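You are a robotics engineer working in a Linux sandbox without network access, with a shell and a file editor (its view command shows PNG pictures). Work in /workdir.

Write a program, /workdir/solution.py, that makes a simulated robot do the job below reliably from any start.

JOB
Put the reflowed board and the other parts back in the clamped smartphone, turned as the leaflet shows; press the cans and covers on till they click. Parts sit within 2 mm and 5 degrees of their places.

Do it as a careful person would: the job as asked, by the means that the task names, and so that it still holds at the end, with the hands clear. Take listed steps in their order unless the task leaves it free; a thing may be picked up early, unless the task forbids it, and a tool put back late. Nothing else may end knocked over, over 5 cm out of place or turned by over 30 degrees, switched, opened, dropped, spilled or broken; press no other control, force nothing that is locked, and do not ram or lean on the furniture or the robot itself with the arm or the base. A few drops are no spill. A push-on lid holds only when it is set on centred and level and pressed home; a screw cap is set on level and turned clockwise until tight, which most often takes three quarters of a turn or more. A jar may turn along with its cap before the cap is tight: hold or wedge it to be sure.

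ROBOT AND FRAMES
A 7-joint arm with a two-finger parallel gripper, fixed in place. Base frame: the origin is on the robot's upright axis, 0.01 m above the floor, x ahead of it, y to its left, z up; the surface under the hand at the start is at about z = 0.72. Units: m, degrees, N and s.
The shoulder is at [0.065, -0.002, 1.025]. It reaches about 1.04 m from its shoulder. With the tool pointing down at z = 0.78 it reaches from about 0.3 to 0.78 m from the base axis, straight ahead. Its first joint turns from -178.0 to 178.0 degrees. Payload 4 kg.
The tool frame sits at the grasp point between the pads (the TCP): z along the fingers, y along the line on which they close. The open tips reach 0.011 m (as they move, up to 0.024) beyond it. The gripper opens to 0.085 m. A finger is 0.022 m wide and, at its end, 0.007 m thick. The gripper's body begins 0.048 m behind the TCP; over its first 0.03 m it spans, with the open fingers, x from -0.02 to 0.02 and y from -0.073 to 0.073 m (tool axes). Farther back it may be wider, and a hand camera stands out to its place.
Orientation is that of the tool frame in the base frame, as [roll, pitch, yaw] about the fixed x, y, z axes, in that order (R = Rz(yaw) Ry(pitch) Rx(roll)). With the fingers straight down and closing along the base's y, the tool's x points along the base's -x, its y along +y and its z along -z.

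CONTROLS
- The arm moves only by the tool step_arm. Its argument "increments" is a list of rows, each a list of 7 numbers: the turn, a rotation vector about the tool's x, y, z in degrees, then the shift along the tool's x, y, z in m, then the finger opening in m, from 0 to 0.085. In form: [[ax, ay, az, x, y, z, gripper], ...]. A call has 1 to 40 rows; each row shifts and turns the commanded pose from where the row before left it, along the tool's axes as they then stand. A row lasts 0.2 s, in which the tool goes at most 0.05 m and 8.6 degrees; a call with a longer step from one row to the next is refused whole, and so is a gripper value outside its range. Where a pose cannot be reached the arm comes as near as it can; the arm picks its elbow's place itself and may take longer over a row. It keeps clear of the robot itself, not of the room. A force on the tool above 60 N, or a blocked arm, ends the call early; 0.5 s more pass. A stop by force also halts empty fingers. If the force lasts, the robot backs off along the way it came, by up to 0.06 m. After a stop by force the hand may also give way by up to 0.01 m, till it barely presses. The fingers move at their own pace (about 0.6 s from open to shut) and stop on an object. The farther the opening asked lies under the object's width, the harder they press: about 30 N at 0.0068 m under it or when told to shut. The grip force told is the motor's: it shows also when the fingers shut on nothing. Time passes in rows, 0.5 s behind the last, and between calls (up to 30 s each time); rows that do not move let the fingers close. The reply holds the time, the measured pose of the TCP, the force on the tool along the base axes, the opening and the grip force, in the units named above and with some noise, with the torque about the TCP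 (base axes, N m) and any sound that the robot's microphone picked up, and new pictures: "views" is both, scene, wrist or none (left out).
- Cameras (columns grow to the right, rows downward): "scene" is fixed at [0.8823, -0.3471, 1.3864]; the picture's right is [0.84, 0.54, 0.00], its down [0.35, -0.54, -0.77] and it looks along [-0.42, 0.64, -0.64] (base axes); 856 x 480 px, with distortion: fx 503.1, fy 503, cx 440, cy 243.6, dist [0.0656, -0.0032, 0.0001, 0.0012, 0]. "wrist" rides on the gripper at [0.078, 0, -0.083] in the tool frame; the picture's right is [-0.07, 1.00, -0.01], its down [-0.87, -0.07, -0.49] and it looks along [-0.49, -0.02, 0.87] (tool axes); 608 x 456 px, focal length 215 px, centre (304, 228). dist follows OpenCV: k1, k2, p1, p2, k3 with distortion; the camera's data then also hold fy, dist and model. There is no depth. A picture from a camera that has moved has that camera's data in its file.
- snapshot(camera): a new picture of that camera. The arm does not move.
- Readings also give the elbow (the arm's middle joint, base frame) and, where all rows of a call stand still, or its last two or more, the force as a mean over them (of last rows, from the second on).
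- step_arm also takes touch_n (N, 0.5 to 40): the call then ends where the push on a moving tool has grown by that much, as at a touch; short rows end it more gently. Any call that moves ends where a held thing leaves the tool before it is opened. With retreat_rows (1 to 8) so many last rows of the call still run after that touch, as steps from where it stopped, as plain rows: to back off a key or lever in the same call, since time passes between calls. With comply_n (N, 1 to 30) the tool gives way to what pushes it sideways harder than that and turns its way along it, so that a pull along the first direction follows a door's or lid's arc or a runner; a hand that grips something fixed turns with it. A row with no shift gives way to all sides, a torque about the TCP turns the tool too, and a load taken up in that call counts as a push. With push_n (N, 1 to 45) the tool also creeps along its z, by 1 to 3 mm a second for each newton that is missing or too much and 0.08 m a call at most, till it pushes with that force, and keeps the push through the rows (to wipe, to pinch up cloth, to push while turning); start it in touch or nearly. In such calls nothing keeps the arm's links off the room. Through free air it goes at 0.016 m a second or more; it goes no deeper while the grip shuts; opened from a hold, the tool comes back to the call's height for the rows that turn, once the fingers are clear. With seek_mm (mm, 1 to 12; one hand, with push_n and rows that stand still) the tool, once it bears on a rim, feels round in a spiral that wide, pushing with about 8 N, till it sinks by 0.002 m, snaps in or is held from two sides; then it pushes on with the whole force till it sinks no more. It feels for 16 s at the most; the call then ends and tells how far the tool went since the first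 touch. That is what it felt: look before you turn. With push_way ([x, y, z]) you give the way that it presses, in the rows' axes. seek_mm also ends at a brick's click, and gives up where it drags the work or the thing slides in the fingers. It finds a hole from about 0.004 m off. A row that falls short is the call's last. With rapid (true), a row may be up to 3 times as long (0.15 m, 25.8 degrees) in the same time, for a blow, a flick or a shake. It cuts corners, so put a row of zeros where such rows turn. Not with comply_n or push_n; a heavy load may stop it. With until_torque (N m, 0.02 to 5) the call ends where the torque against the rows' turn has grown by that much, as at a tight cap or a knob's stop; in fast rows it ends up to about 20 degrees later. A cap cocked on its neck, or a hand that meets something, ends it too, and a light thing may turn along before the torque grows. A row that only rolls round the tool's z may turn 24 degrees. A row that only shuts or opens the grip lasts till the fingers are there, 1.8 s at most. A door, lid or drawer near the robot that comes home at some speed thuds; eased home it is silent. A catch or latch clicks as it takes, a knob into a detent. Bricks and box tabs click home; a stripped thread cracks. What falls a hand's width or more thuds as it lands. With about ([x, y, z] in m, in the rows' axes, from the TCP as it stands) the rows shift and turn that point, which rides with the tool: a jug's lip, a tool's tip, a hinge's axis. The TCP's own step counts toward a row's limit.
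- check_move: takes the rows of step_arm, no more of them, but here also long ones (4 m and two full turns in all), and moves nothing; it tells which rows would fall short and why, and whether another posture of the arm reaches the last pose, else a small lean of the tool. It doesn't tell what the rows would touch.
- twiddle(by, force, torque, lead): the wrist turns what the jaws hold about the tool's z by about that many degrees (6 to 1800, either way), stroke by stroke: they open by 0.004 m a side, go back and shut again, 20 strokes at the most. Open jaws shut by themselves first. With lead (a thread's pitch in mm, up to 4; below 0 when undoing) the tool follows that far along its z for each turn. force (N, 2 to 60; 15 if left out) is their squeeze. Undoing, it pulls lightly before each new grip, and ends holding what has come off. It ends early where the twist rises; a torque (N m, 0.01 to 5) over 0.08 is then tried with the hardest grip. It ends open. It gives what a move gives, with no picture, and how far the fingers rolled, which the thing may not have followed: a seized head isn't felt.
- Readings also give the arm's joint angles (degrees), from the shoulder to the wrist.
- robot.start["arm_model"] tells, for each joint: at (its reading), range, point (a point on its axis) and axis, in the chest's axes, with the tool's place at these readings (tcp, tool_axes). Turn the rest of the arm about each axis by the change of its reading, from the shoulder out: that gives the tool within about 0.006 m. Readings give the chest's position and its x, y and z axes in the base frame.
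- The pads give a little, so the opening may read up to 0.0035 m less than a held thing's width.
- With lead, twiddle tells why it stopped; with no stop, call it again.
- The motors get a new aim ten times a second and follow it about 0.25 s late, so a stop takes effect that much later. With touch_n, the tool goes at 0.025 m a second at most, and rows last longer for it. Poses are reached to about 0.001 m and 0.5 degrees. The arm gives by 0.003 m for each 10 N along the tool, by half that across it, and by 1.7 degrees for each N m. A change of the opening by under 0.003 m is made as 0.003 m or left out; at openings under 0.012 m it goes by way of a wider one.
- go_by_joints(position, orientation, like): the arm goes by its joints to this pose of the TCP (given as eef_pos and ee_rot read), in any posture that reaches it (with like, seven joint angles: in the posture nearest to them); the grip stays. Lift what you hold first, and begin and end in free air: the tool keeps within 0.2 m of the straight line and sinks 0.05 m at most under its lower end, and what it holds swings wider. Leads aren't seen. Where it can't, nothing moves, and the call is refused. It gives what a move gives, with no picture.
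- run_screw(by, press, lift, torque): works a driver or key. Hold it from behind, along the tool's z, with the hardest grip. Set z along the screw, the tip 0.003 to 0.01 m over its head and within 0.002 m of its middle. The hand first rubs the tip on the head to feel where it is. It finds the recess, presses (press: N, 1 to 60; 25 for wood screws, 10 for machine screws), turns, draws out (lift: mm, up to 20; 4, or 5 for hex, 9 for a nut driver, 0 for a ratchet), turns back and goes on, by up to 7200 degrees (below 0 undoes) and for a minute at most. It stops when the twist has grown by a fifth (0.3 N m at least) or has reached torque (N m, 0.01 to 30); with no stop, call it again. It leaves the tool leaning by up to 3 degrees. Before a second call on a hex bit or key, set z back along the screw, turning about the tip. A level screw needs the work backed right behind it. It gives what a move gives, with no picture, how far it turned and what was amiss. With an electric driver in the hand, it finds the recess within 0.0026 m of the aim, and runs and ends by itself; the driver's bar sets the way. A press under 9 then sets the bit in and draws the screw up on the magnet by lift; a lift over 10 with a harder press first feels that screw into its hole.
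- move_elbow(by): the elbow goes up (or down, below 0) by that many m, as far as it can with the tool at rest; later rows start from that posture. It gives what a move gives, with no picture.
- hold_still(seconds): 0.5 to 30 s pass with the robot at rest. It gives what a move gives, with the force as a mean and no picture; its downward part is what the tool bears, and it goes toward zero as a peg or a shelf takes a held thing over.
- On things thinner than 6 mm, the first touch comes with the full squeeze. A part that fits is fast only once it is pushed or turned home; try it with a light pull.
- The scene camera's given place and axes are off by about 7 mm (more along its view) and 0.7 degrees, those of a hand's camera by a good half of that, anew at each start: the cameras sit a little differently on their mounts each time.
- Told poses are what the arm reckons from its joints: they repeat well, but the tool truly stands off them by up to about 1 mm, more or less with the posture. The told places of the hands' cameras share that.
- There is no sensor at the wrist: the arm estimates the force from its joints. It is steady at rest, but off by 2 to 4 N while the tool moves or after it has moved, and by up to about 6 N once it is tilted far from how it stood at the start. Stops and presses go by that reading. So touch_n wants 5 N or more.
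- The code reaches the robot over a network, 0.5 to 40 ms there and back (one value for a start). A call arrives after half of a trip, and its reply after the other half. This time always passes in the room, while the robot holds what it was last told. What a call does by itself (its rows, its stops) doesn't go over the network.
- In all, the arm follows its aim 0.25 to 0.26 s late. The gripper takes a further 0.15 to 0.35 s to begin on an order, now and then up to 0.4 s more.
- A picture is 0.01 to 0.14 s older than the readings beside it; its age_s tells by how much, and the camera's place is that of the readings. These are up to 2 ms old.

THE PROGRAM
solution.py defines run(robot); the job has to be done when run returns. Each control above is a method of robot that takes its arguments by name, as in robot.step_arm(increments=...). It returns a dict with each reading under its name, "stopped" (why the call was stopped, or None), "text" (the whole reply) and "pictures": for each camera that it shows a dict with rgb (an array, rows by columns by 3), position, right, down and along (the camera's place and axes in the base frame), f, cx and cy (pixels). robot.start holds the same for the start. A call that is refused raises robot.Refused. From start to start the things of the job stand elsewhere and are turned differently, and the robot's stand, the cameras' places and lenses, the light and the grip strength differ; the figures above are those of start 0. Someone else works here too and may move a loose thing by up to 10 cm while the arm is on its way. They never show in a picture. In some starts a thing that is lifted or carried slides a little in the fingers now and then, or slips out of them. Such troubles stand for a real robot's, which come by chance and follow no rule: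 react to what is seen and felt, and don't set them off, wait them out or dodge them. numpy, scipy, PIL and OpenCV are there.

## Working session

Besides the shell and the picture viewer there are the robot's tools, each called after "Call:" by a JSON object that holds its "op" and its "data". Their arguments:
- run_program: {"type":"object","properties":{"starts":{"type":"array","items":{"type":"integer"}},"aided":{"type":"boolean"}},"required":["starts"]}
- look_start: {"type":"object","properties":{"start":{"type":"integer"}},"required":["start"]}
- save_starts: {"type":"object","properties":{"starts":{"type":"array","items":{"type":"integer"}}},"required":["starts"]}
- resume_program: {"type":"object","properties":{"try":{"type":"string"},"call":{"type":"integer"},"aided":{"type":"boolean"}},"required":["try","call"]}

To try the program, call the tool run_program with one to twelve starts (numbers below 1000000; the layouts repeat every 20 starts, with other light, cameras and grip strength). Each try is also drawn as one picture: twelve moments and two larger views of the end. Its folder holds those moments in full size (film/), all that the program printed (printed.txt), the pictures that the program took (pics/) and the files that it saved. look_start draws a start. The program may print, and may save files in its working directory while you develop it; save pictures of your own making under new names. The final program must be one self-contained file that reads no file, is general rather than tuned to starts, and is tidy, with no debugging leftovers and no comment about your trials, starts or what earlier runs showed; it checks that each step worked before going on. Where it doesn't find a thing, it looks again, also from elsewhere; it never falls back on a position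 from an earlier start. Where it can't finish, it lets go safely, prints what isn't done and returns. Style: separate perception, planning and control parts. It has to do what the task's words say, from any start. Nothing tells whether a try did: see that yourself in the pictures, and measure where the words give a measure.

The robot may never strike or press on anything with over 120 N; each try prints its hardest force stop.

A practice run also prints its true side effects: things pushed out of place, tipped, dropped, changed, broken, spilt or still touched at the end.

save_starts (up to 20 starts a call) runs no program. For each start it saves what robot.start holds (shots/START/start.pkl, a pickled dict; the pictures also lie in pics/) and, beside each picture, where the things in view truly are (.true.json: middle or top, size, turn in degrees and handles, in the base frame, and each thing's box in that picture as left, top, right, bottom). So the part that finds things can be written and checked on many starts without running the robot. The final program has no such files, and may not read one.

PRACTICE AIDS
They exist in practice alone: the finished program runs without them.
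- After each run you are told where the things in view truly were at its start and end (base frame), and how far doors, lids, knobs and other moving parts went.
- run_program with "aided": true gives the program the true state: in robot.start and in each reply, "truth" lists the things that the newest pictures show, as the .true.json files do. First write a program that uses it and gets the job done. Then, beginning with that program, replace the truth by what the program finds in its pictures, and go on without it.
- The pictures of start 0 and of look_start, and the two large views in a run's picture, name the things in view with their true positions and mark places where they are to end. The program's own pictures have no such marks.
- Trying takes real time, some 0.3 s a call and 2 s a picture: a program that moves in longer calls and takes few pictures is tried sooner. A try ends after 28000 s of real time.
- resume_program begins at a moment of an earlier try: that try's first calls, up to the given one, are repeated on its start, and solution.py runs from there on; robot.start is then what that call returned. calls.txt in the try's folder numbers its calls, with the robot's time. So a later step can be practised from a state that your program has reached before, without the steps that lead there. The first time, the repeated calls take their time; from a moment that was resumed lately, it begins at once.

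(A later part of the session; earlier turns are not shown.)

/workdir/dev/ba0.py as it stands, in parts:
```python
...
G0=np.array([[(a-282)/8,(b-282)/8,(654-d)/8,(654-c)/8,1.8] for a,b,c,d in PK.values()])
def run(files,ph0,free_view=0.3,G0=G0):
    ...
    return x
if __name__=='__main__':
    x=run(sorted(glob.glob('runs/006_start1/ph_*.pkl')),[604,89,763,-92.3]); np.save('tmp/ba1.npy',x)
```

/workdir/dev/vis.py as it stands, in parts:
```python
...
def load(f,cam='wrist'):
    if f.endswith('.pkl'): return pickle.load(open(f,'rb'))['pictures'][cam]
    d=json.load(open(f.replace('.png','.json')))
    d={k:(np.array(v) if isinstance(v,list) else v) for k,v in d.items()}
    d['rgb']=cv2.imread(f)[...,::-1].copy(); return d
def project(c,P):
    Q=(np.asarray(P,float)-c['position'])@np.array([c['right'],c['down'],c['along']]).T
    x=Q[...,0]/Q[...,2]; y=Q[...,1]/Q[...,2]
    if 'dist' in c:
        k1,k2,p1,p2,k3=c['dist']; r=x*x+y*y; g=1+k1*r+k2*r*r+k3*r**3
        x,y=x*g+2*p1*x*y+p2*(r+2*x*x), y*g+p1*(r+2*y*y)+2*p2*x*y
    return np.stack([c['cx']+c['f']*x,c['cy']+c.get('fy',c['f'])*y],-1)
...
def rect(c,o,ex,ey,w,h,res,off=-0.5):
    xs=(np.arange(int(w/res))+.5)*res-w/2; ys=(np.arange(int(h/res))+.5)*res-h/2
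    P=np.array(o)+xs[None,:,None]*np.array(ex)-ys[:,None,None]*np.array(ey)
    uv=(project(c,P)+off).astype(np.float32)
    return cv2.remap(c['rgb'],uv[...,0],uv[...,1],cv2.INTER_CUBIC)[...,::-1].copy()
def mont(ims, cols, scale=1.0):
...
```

```bash
cd /workdir && cat runs/008_start11/printed.txt | head -150
```

```text
[ 33.1  16.3   1.2 112.9  -0.6  50.7 100.7]
[ 33.2  18.4   1.2 114.6  -0.7  47.2   1.1]
[0, 0, 0.04, 0, 0, 0, 0.085] [0. 0. 0.] [0.01 0.01 1.5 ]
[0, 0, 0.14, 0, 0, 0, 0.085] [ 0.22  0.02 -0.1 ] [-0.08  0.01  5.5 ]
[0, 0, 0, 4e-05, 0, 0, 0.085] [0. 0. 0.] [-0.  -0.  -0.1]
[0, 0, 0, 0.00014, 0, 0, 0.085] [3.76 0.03 0.49] [0.  0.  0.1]
[292 132  45  23 737] [413.86 197.11 748.  ]
[568 303  40  54 508] [ 417.08 -342.29  748.  ]
[312.67 149.08 721.  ]
85 85.3 733.1 733.5 [-0.3  1.3  0.2] [ 0.1 -0.2]
85 85.3 732.1 732.5 [-0.7  0.9  1.2] [ 0.1 -0.2]
85 85.3 731.1 731.6 [-1.3  0.7  0.5] [ 0.1 -0.1]
85 85.3 730.1 731.5 [-1.7  1.   2.5] [0.1 0. ]
85 85.6 729.1 731.4 [-1.9  0.8  5.6] [0.1 0. ]
85 85.6 728.1 731.4 [-2.2  0.6  8.4] [0.1 0. ]
78 78.0 735.4 736.1 [0.  0.7 0.9] [ 0.2 -0.1]
78 78.0 734.4 734.8 [0.  1.  0.6] [ 0.2 -0.1]
78 78.3 733.4 734.4 [0.3 1.7 1.8] [ 0.2 -0. ]
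78 78.8 732.4 734.3 [0.4 1.  5.7] [ 0.2 -0.1]
78 79.1 731.4 734.1 [0.2 0.8 8.3] [ 0.1 -0.1]
78 79.1 730.4 734.0 [0.2 0.7 8.3] [ 0.1 -0.1]
72 72.1 737.8 737.6 [0.2 1.1 1.2] [-0.2  0.1]
72 72.1 736.8 736.5 [0.1 2.  0.5] [-0.2  0.1]
72 72.4 735.8 736.2 [0.4 1.3 2.9] [-0.2  0.1]
72 72.4 734.8 736.1 [1.1 1.7 3.3] [-0.1  0. ]
72 72.9 733.8 736.0 [0.1 1.3 7. ] [-0.1  0.1]
72 73.2 732.8 736.0 [0.1 1.4 9.8] [0.  0.1]
66 66.4 739.5 739.8 [-0.9  1.1  1.4] [0.  0.1]
66 66.4 738.5 738.7 [-1.1  1.5  1.2] [0.  0.1]
66 66.4 737.5 738.1 [-0.7  0.6  2.2] [0.  0.1]
66 66.4 736.5 738.0 [-0.9  0.   3.7] [0. 0.]
66 66.4 735.5 738.0 [-1.4  0.2  6.5] [0. 0.]
66 66.7 734.5 737.8 [-1.8  0.1  9.2] [0.  0.1]
60 60.5 740.96 740.7 [-0.5  2.   0. ] [0.  0.1]
60 60.5 739.96 739.6 [0.4 2.1 0.5] [0.  0.1]
60 60.5 738.96 739.4 [0.9 2.  2.5] [0.  0.1]
60 60.5 737.96 739.4 [0.6 1.7 3.4] [0. 0.]
60 60.5 736.96 739.3 [0.2 1.8 6. ] [0. 0.]
60 60.8 735.96 739.2 [-0.2  1.7  8.8] [0.  0.1]
54 54.3 742.31 742.1 [0.4 1.  0.5] [0.  0.1]
54 54.3 741.31 741.1 [0.1 1.3 0.5] [0.1 0.1]
54 54.3 740.31 740.7 [0.4 1.4 2.9] [0.1 0.1]
54 54.3 739.31 740.7 [0.5 1.1 3.7] [-0. -0.]
54 54.3 738.31 740.6 [0.1 1.1 6.4] [-0. -0.]
54 54.8 737.31 740.6 [-0.4  1.2  9.2] [0.  0.1]
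45 45.1 743.69 744.3 [-0.9  1.6  1.7] [0.1 0.1]
45 45.1 742.69 742.7 [-1.5  1.2  0.7] [0.1 0.1]
45 45.1 741.69 742.3 [-0.6  1.3  2.2] [0.1 0.1]
45 45.1 740.69 742.3 [-0.8  1.   3.5] [ 0.1 -0. ]
45 45.1 739.69 742.3 [-1.1  0.9  6.5] [ 0. -0.]
45 45.6 738.69 742.2 [-1.5  0.9  9.1] [ 0. -0.]
36 36.5 745.04 745.0 [-1.2  1.3  1.2] [0.1 0.1]
36 36.5 744.04 744.1 [-1.3  2.5  1. ] [0.1 0.1]
36 36.5 743.04 743.7 [-1.2  1.9  2. ] [0.1 0.1]
36 36.5 742.04 743.7 [-1.5  1.4  3.3] [0.1 0.1]
36 36.5 741.04 743.7 [-1.8  1.4  6.1] [ 0.1 -0. ]
36 36.5 740.04 743.6 [-2.1  1.1  9. ] [ 0.1 -0. ]
27 27.3 745.83 745.9 [0.8 2.1 0.5] [0. 0.]
27 27.3 744.83 744.7 [-0.4  1.9 -0.2] [0. 0.]
27 27.3 743.83 744.3 [-0.6  1.3  1.4] [0. 0.]
27 27.3 742.83 744.3 [-0.8  1.1  3. ] [0. 0.]
27 27.3 741.83 744.3 [-1.1  1.   5.8] [0. 0.]
27 27.3 740.83 744.3 [-1.5  0.9  8.5] [0. 0.]
18 18.4 746.03 745.8 [-0.8  1.1  1.1] [0.1 0. ]
18 18.4 745.03 744.8 [-0.1  1.3  1.3] [0.1 0. ]
18 18.4 744.03 744.7 [-0.3  1.1  3.8] [0. 0.]
18 18.4 743.03 744.7 [-0.7  1.   6.6] [0. 0.]
18 18.4 742.03 744.7 [-1.   0.7 10.1] [0. 0.]
18 18.4 741.03 744.7 [-1.3  0.5 12.8] [0. 0.]
12 12.4 746.22 745.9 [-0.9  2.4  1.1] [0. 0.]
12 12.4 745.22 745.1 [-0.9  2.7  0.7] [0.1 0. ]
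12 12.4 744.22 744.9 [-1.   2.4  2.9] [0.1 0. ]
12 12.4 743.22 744.9 [-1.8  1.8  6.2] [0. 0.]
12 12.4 742.22 744.9 [-2.2  1.6  9.2] [0. 0.]
12 12.4 741.22 744.9 [-2.1  1.6 11.4] [0. 0.]
6 6.7 746.24 746.2 [-1.2  2.   0.4] [0.1 0. ]
6 6.7 745.24 745.2 [0.2 1.5 0.7] [0.1 0. ]
6 6.7 744.24 745.0 [0.6 1.7 2.9] [0.1 0.1]
6 6.7 743.24 745.0 [0.4 1.6 6.1] [0.1 0.1]
6 6.7 742.24 745.0 [0.2 1.6 6.9] [0.1 0. ]
6 6.7 741.24 745.0 [-0.1  1.4  9.6] [0.1 0. ]
0 0.0 746.32 745.9 [-1.1  1.4  0.6] [0.1 0.1]
0 0.0 745.32 746.0 [-1.1  1.4  0.6] [0.1 0.1]
0 0.0 744.32 744.9 [-0.9  1.1 -0.2] [0.1 0.1]
0 0.0 743.32 744.5 [-1.1  1.1  2.2] [0.1 0.1]
0 0.0 742.32 744.4 [-1.3  1.1  4.7] [0.1 0.1]
0 0.0 741.32 744.4 [-1.7  0.9  7.6] [0.1 0.1]
0 0.0 740.32 744.4 [-1.9  0.8 10.5] [0.1 0.1]
0 0.0 739.32 744.4 [-2.2  0.5 13.3] [0.1 0.1]
0 0.0 738.32 744.4 [-2.5  0.4 16.1] [0.1 0.1]
0 0.0 737.32 744.4 [-2.7  0.3 18.3] [0.1 0.1]
floor 778.42 [471.  235.4 779.1] [0.2 0.7 0.5]
floor 777.42 [471.1 235.3 777.8] [-0.9  0.4  0.4]
floor 776.42 [471.  235.6 776.6] [-0.4  1.2  1. ]
floor 775.42 [471.1 235.7 775.5] [-1.3  1.6  1.4]
floor 774.42 [471.  235.5 774.5] [-0.9  1.9  1. ]
floor 773.42 [470.8 235.3 773.5] [-0.7  1.   0.8]
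floor 772.42 [470.9 235.3 773.5] [-1.1  0.5  3.1]
floor 771.42 [470.9 235.3 773.5] [-1.7  0.2  5.4]
floor 770.42 [470.9 235.3 773.5] [-2.2 -0.2  7.5]
floor 769.42 [470.9 235.3 773.5] [-2.7 -0.4  9.5]
floor 768.42 [470.9 235.3 773.5] [-3.1 -0.8 11.4]
floor 767.42 [470.9 235.3 773.5] [-3.7 -1.1 13.4]
top 778.5 [436.2 205.1 778.3] [-0.4  1.   0.5]
top 777.5 [436.2 205.  777.1] [-0.2  1.9  0.2]
top 776.5 [436.1 205.  776.1] [-0.3  2.  -0.1]
top 775.5 [436.4 205.1 775.8] [-0.3  1.8  0.1]
top 774.5 [436.2 205.  775.4] [-0.2  1.7  2.6]
top 773.5 [436.2 205.  775.4] [-0.6  1.4  4.8]
top 772.5 [436.2 205.  775.4] [-1.2  1.2  6.9]
top 771.5 [436.2 205.  775.4] [-1.6  0.9  9. ]
top 770.5 [436.2 205.  775.4] [-2.1  0.6 11.1]
top 769.5 [436.2 205.  775.4] [-2.5  0.4 13.3]
```

```bash
cd /workdir
cat > tmp/b8.py <<'E'
import sys; sys.path.insert(0,'dev')
from ba0 import *
x=run(sorted(glob.glob('runs/008_start11/ph_*.pkl')),[476,253,750.5,-49],G0=G0*1.06/0.975); np.save('tmp/ba11.npy',x)
E
time python tmp/b8.py
```

```text
0 888 0.132 3.469 [-1.2700e+00 -3.6600e+00 -5.3300e+00 -1.1000e-01  2.0000e-02 -3.1000e-01
  4.8151e+02  2.5370e+02  7.5107e+02 -5.0620e+01 -3.0000e-02 -2.0000e-02
 -1.4000e-01] -0.39
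1 1247 0.084 0.12 [-1.3000e+00 -3.4900e+00 -4.6600e+00  5.0000e-02  9.0000e-02 -3.1000e-01
  4.8124e+02  2.5334e+02  7.5098e+02 -5.0550e+01 -6.0000e-02 -3.0000e-02
 -0.0000e+00] -0.1
2 3317 0.081 0.297 [-1.2300e+00 -3.6600e+00 -4.9900e+00 -3.0000e-02  7.0000e-02 -2.8000e-01
  4.8131e+02  2.5331e+02  7.5074e+02 -5.0560e+01 -3.0000e-02 -2.0000e-02
 -1.0000e-02] -0.37
3 3321 0.067 0.11 [-1.2800e+00 -3.5300e+00 -4.1700e+00  1.0000e-02  4.0000e-02 -2.6000e-01
  4.8230e+02  2.5314e+02  7.5109e+02 -5.0650e+01 -8.0000e-02  0.0000e+00
 -0.0000e+00] -0.15
4 3285 0.066 0.098 [-1.2700e+00 -3.5400e+00 -4.2700e+00  1.0000e-02  4.0000e-02 -2.6000e-01
  4.8120e+02  2.5327e+02  7.5102e+02 -5.0640e+01 -9.0000e-02 -0.0000e+00
 -1.0000e-02] -0.14
5 3306 0.066 0.098 [-1.2700e+00 -3.5400e+00 -4.2700e+00  1.0000e-02  4.0000e-02 -2.6000e-01
  4.8133e+02  2.5335e+02  7.5102e+02 -5.0650e+01 -9.0000e-02 -0.0000e+00
 -1.0000e-02] -0.14
6 3306 0.066 0.098 [-1.2700e+00 -3.5400e+00 -4.2700e+00  1.0000e-02  4.0000e-02 -2.6000e-01
  4.8132e+02  2.5335e+02  7.5102e+02 -5.0640e+01 -9.0000e-02 -0.0000e+00
 -1.0000e-02] -0.14
main    c  -23.71   62.46 size  14.36  14.36 depth 1.57
wide    c  -23.72   47.12 size  11.68  11.70 depth 1.57
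macro   c  -23.69   33.37 size   9.54   9.59 depth 1.62
selfie  c    0.08   66.49 size   7.99   8.01 depth 1.62
ear     c   18.08   66.51 size  14.33   7.50 depth 1.67
board   c    9.07   40.79 size  45.01  37.62 depth 1.62
batt    c    0.08  -14.49 size  59.78  68.26 depth 1.70
jack    c  -27.40  -61.75 size   8.00  15.42 depth 1.67
port    c  -10.49  -60.71 size  22.85  17.57 depth 1.75
coin    c    7.70  -60.70 size  10.13  10.17 depth 1.76
spk     c   23.12  -60.69 size  17.00  17.55 depth 1.72
ph_c-150.pkl [ 0.14 -0.03 -0.05]; ph_c-30.pkl [-0.03  0.1  -0.02]; ph_c-90.pkl [-0.11 -0.14 -0.01]; ph_c150.pkl [-0.11  0.15 -0.06]; ph_c30.pkl [-0.    0.05  0.15]; ph_c90.pkl [ 0.07 -0.13 -0.02]; ph_t-90.pkl [-0.03 -0.07 -0.13]; ph_t0.pkl [ 0.03  0.03 -0.05]; ph_t150.pkl [ 0.17 -0.01  0.11]; ph_t90.pkl [-0.12  0.03  0.08]; 
real	0m5.804s
user	0m8.767s
sys	0m0.298s
```

```bash
cd /workdir && cat > tmp/crop8.py <<'E'
import sys; sys.path.insert(0,'dev')
from vis import *
from scipy.spatial.transform import Rotation as Rot
import glob
he=np.load('tmp/ba11.npy')[:6]
def cam(f):
    o=pickle.load(open(f,'rb')); c=o['pictures']['wrist']
    R=Rot.from_matrix(np.array([c['right'],c['down'],c['along']]).T).as_matrix()
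    c['position']=c['position']+R@he[:3]/1000; R=R@Rot.from_rotvec(np.radians(he[3:])).as_matrix()
    c['right'],c['down'],c['along']=R.T
    return c,o
T={}
for f in glob.glob('runs/008_start11/*.pkl'):
    for t in pickle.load(open(f,'rb')).get('truth',[]): T[t['name']]=t
if __name__=='__main__':
    ims=[]
    for n in sys.argv[2:]:
        t=T[n.replace('_',' ')]; print(t)
        for k in (-150,-90,-30,40,110):
            try: c,o=cam(f'runs/008_start11/{n}_{k}.pkl')
            except Exception: ims.append(np.zeros((300,300,3),np.uint8)); continue
            u=project(c,t['centre']); d=(np.array(t['centre'])-c['position'])@c['along']
            r=(np.hypot(*t['size'][:2])/2+0.003)*c['f']/d
            k=300/(2*r); M=np.array([[k,0,150-k*u[0]],[0,k,150-k*u[1]]])
            im=cv2.warpAffine(c['rgb'][...,::-1],M,(300,300),flags=cv2.INTER_CUBIC)
            ims.append((255*(im/255.)**0.7).astype(np.uint8))
    cv2.imwrite(sys.argv[1],mont(ims,5))
E
python tmp/crop8.py tmp/c8a.png reflowed_main_board large_shield_can small_shield_can port_board card_tray
```

```text
{'name': 'reflowed main board', 'centre': [0.411, 0.389, 0.736], 'size': [0.044, 0.037, 0.003], 'yaw': -78.0, 'tilt': 0, 'foot_top_z': [0.734, 0.738]}
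{'name': 'large shield can', 'centre': [0.392, 0.452, 0.734], 'size': [0.025, 0.027, 0.002], 'yaw': 106.0, 'tilt': 0, 'foot_top_z': [0.733, 0.735]}
{'name': 'small shield can', 'centre': [0.377, 0.516, 0.734], 'size': [0.013, 0.017, 0.002], 'yaw': 17.0, 'tilt': 0, 'foot_top_z': [0.733, 0.735]}
{'name': 'port board', 'centre': [0.224, 0.336, 0.737], 'size': [0.022, 0.017, 0.004], 'yaw': 100.0, 'tilt': 0, 'foot_top_z': [0.734, 0.739]}
{'name': 'card tray', 'centre': [0.507, 0.054, 0.735], 'size': [0.03, 0.019, 0.003], 'yaw': -58.0, 'tilt': 0, 'foot_top_z': [0.734, 0.737]}
```

View /workdir/tmp/c8a.png

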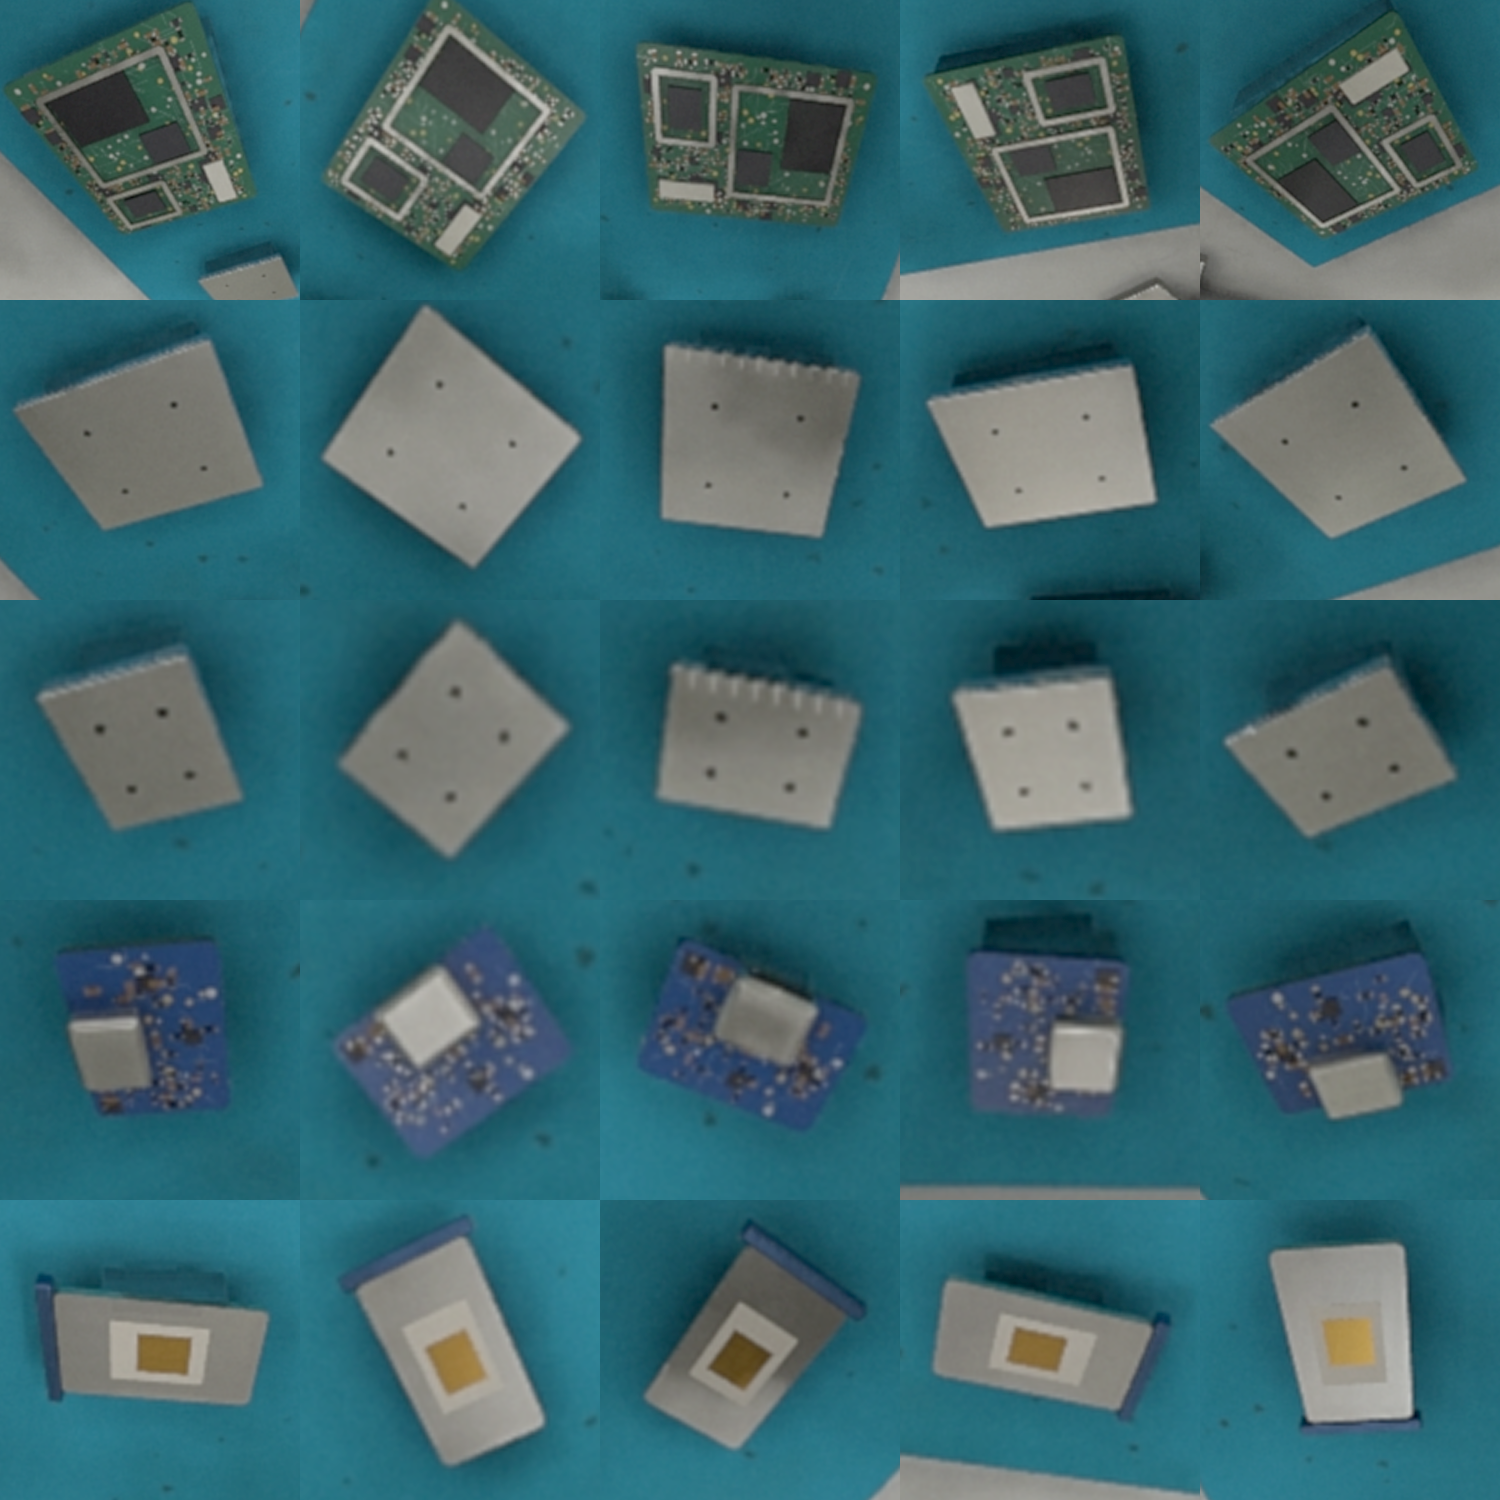

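```bash
cd /workdir && python tmp/crop8.py tmp/c8b.png main_camera wide_camera macro_camera selfie_camera earpiece coin_motor && python tmp/crop8.py tmp/c8c.png audio_jack loudspeaker lower_cover board_cover phone_battery back_cover && python -c "
import cv2
for f in 'bc':
    im=cv2.imread(f'tmp/c8{f}.png'); cv2.imwrite(f'tmp/c8{f}s.png',cv2.resize(im,None,fx=.8,fy=.8,interpolation=cv2.INTER_AREA))"
```

```text
{'name': 'main camera', 'centre': [0.352, 0.358, 0.738], 'size': [0.014, 0.014, 0.007], 'yaw': -100.0, 'tilt': 0, 'foot_top_z': [0.734, 0.741]}
{'name': 'wide camera', 'centre': [0.34, 0.41, 0.737], 'size': [0.011, 0.011, 0.006], 'yaw': -42.0, 'tilt': 0, 'foot_top_z': [0.734, 0.74]}
{'name': 'macro camera', 'centre': [0.267, 0.453, 0.737], 'size': [0.009, 0.009, 0.006], 'yaw': 95.0, 'tilt': 0, 'foot_top_z': [0.734, 0.74]}
{'name': 'selfie camera', 'centre': [0.312, 0.515, 0.737], 'size': [0.007, 0.007, 0.004], 'yaw': -79.0, 'tilt': 0, 'foot_top_z': [0.734, 0.739]}
{'name': 'earpiece', 'centre': [0.256, 0.501, 0.736], 'size': [0.014, 0.007, 0.004], 'yaw': -69.0, 'tilt': 0, 'foot_top_z': [0.734, 0.738]}
{'name': 'coin motor', 'centre': [0.324, 0.463, 0.736], 'size': [0.01, 0.01, 0.004], 'yaw': 122.0, 'tilt': 0, 'foot_top_z': [0.734, 0.738]}
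{'name': 'audio jack', 'centre': [0.28, 0.398, 0.737], 'size': [0.007, 0.015, 0.004], 'yaw': 9.0, 'tilt': 0, 'foot_top_z': [0.734, 0.739]}
{'name': 'loudspeaker', 'centre': [0.289, 0.345, 0.737], 'size': [0.016, 0.017, 0.004], 'yaw': -62.0, 'tilt': 0, 'foot_top_z': [0.734, 0.739]}
{'name': 'lower cover', 'centre': [0.201, 0.424, 0.734], 'size': [0.036, 0.021, 0.003], 'yaw': -74.0, 'tilt': 0, 'foot_top_z': [0.732, 0.735]}
{'name': 'board cover', 'centre': [0.579, 0.103, 0.734], 'size': [0.048, 0.04, 0.003], 'yaw': 124.0, 'tilt': 0, 'foot_top_z': [0.732, 0.735]}
{'name': 'phone battery', 'centre': [0.665, 0.164, 0.737], 'size': [0.059, 0.068, 0.005], 'yaw': 105.0, 'tilt': 0, 'foot_top_z': [0.734, 0.739]}
{'name': 'back cover', 'centre': [0.539, -0.063, 0.73], 'size': [0.07, 0.148, 0.008], 'yaw': -40.0, 'tilt': 4, 'foot_top_z': [0.721, 0.739]}
```

View /workdir/tmp/c8bs.png

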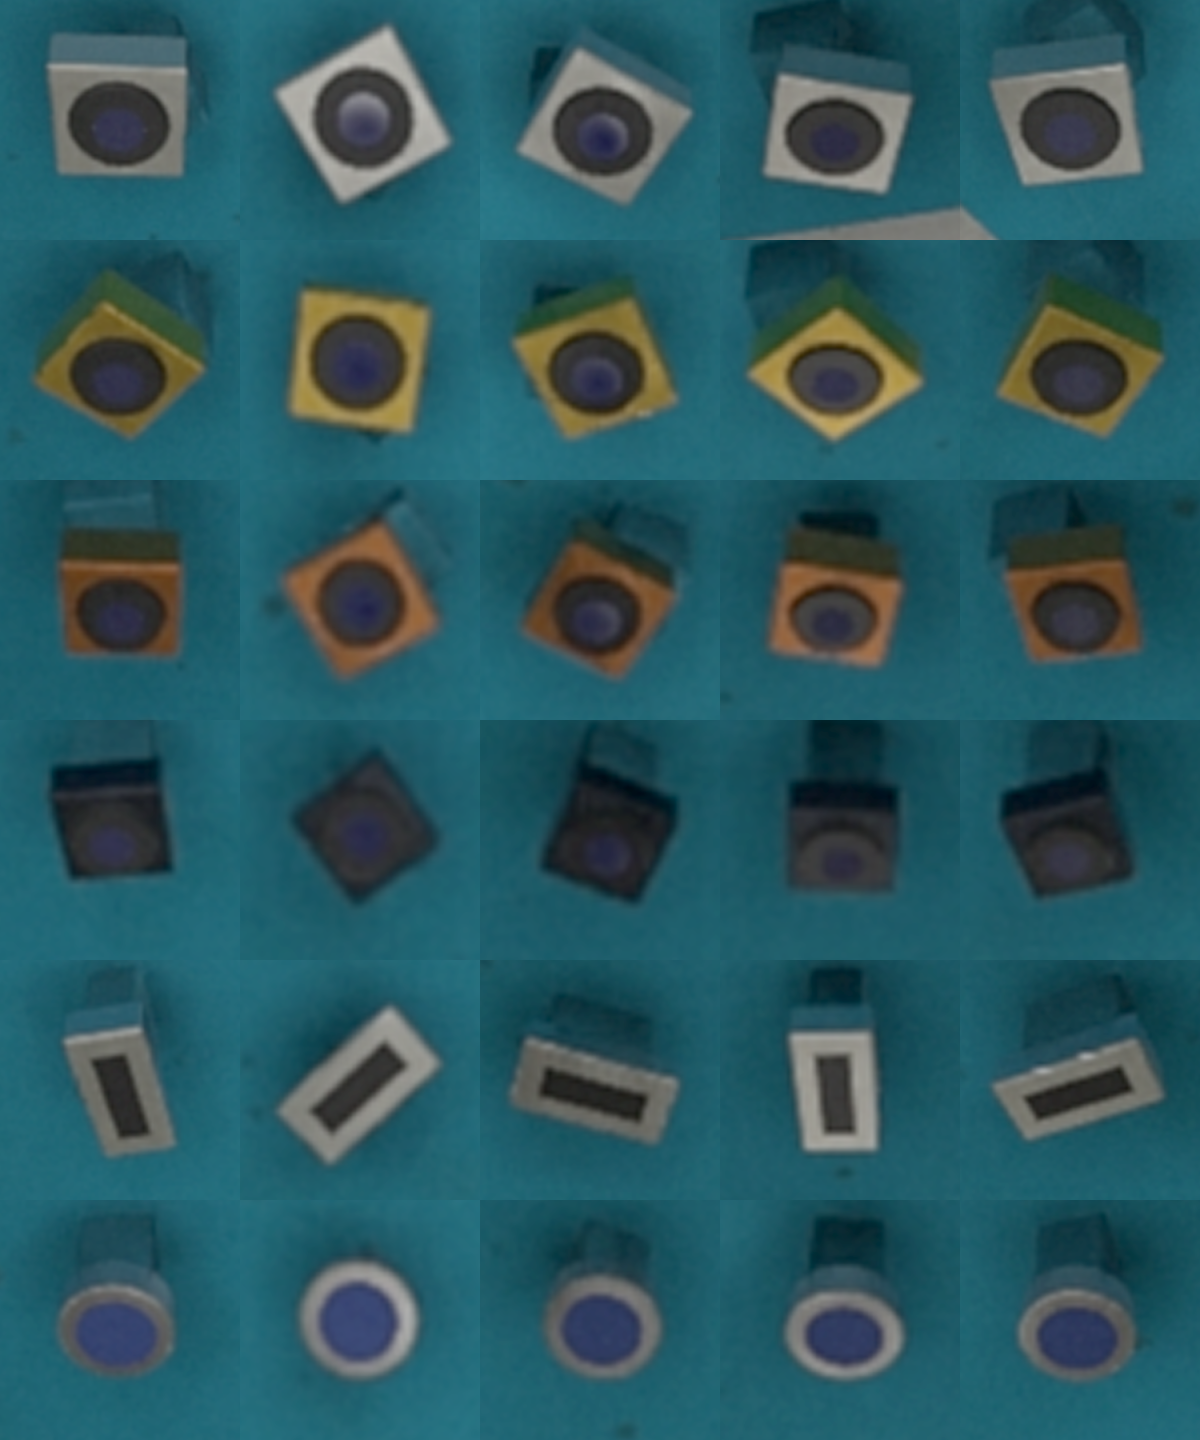

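View /workdir/tmp/c8cs.png

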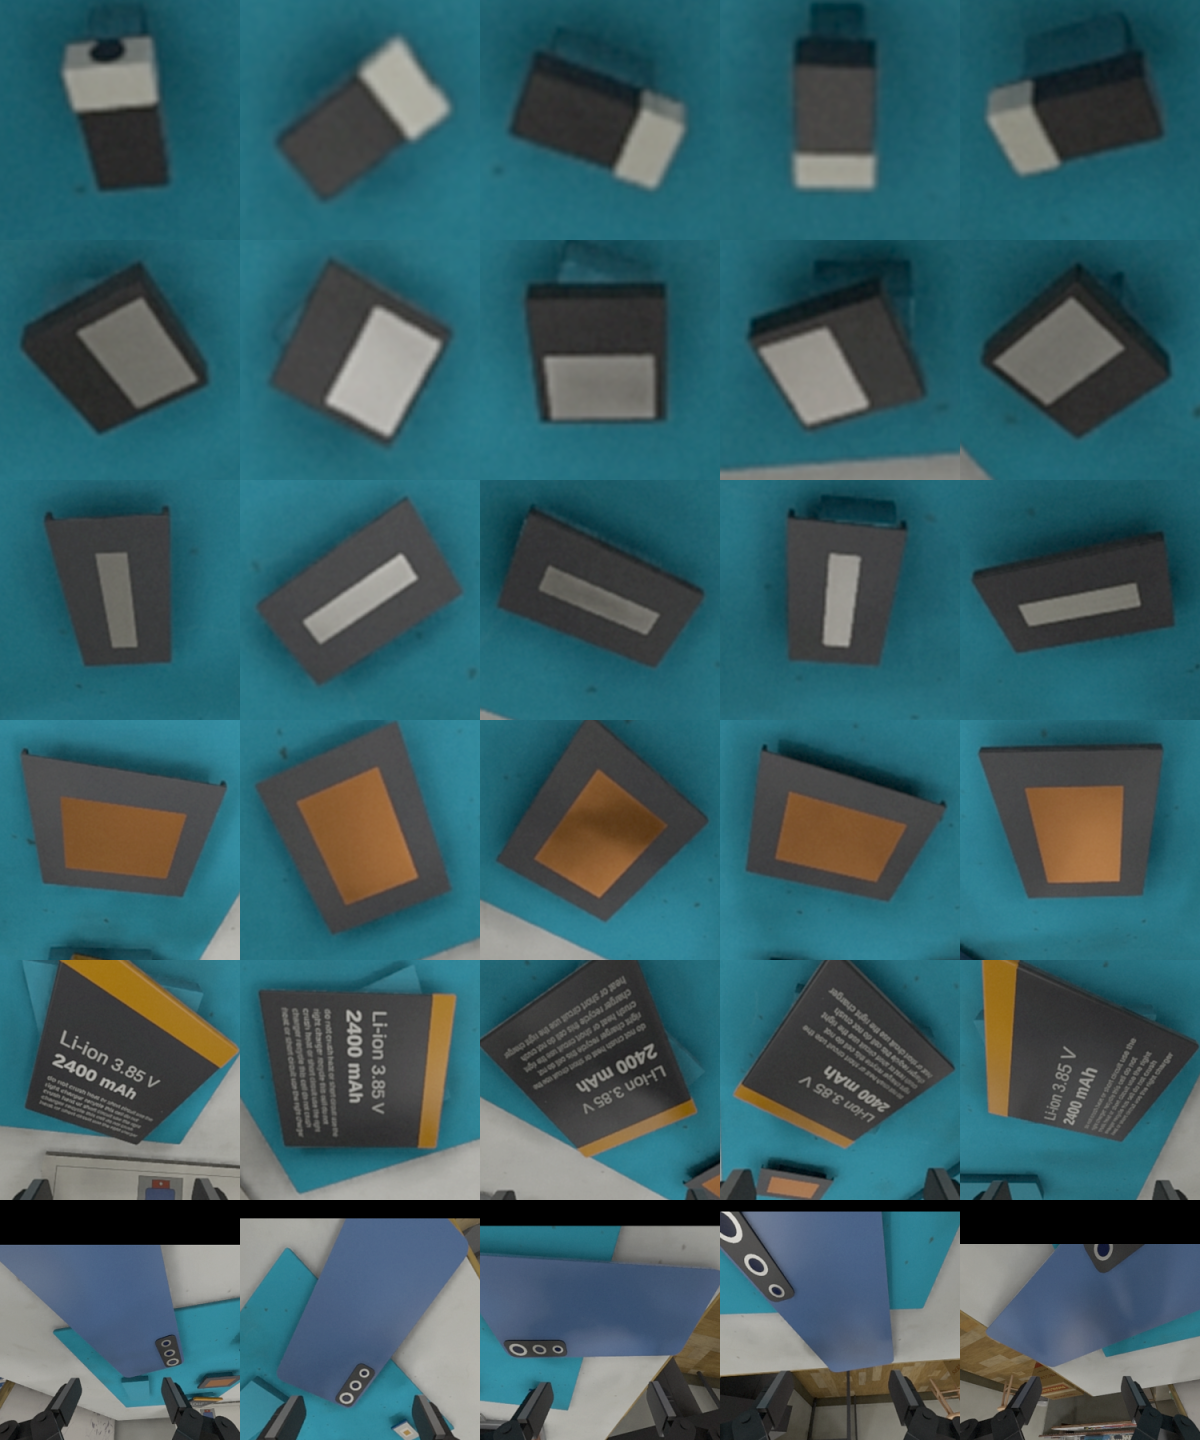

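```bash
cd /workdir
cat > tmp/rect8.py <<'E'
import sys; sys.path.insert(0,'tmp')
from crop8 import *
S=1.058
ims=[]
for n,k,top,W in [('reflowed_main_board',-90,737.6,50),('port_board',-90,736,25),('card_tray',-90,736.3,33.33),('phone_battery',-90,739,71.4),('loudspeaker',-90,738.6,20),('lower_cover',-90,735,40)]:
    t=T[n.replace('_',' ')]; c,o=cam(f'runs/008_start11/{n}_{k}.pkl'); a=np.radians(t['yaw'])
    ex=np.array([np.cos(a),np.sin(a),0]); ey=np.cross([0,0,1],ex)
    im=rect(c,[*t['centre'][:2],top/1000],ex,ey,W*S/1000+1e-7,W*S/1000+1e-7,W*S/500000)
    im=(255*(im/255.)**0.7).astype(np.uint8)
    for g in range(-35,36,5):
        for h in range(-35,36,5):
            cv2.drawMarker(im,(int(250+g*500/W),int(250+h*500/W)),(0,0,255) if g or h else (0,255,255),0,5)
    ims.append(im)
cv2.imwrite('tmp/r8a.png',mont(ims,3))
E
python tmp/rect8.py
```

```text
(no output)
```

View /workdir/tmp/r8a.png

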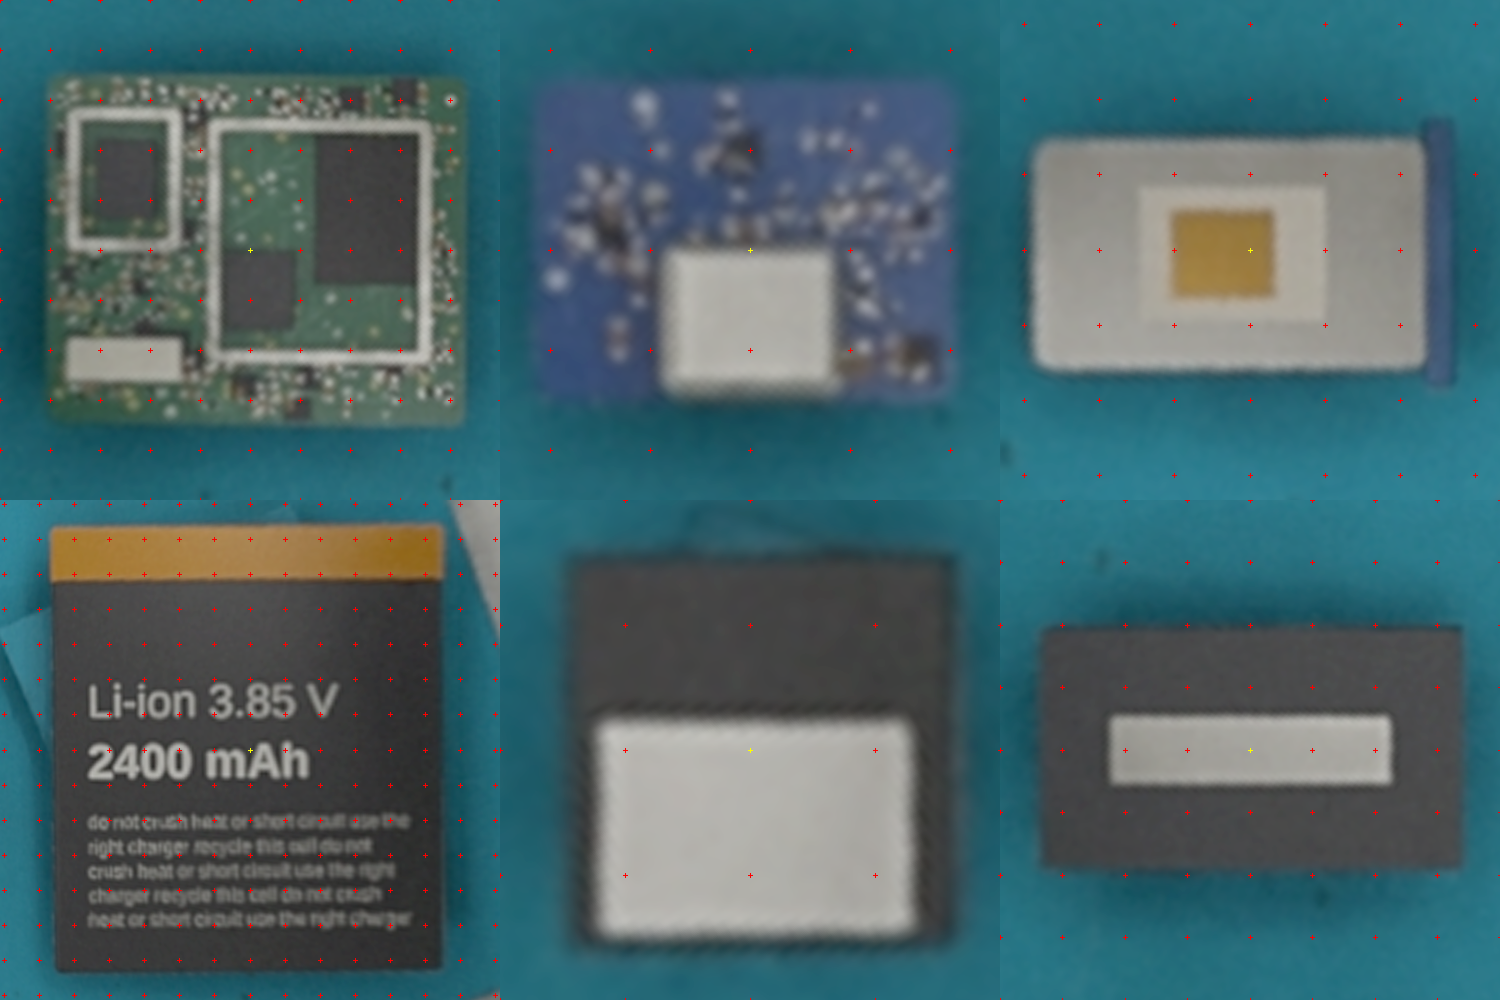

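```bash
cd /workdir && cat > tmp/fing8.py <<'E'
import sys; sys.path.insert(0,'tmp')
from crop8 import *
ims=[]
for g in (85,66,36,6):
    c,o=cam(f'runs/008_start11/fing{g}.pkl')
    im=c['rgb'][230:,60:560,::-1]; ims.append(cv2.resize((255*(im/255.)**0.6).astype(np.uint8),None,fx=1.4,fy=1.4,interpolation=cv2.INTER_CUBIC))
for k in (0,1):
    c,o=cam(f'runs/008_start11/slot{k}.pkl'); a=np.radians(-50.64); ex=np.array([np.cos(a),np.sin(a),0]); ey=np.cross([0,0,1],ex); S=1.058
    im=rect(c,(np.array([481.32,253.35,751.02])+ex*33*S+ey*45*S-[0,0,5*S])/1000,ey,[0,0,1],70*S/1000+1e-7,30*S/1000+1e-7,S/10000)
    im=(255*(im/255.)**0.6).astype(np.uint8)
    for g in range(-35,36,5):
        for h in range(-15,16,5): cv2.drawMarker(im,(350+g*10,150+h*10),(0,0,255) if g or h else (0,255,255),0,5)
    ims.append(im)
cv2.imwrite('tmp/f8a.png',mont(ims,2))
E
python tmp/fing8.py
```

```text
(no output)
```

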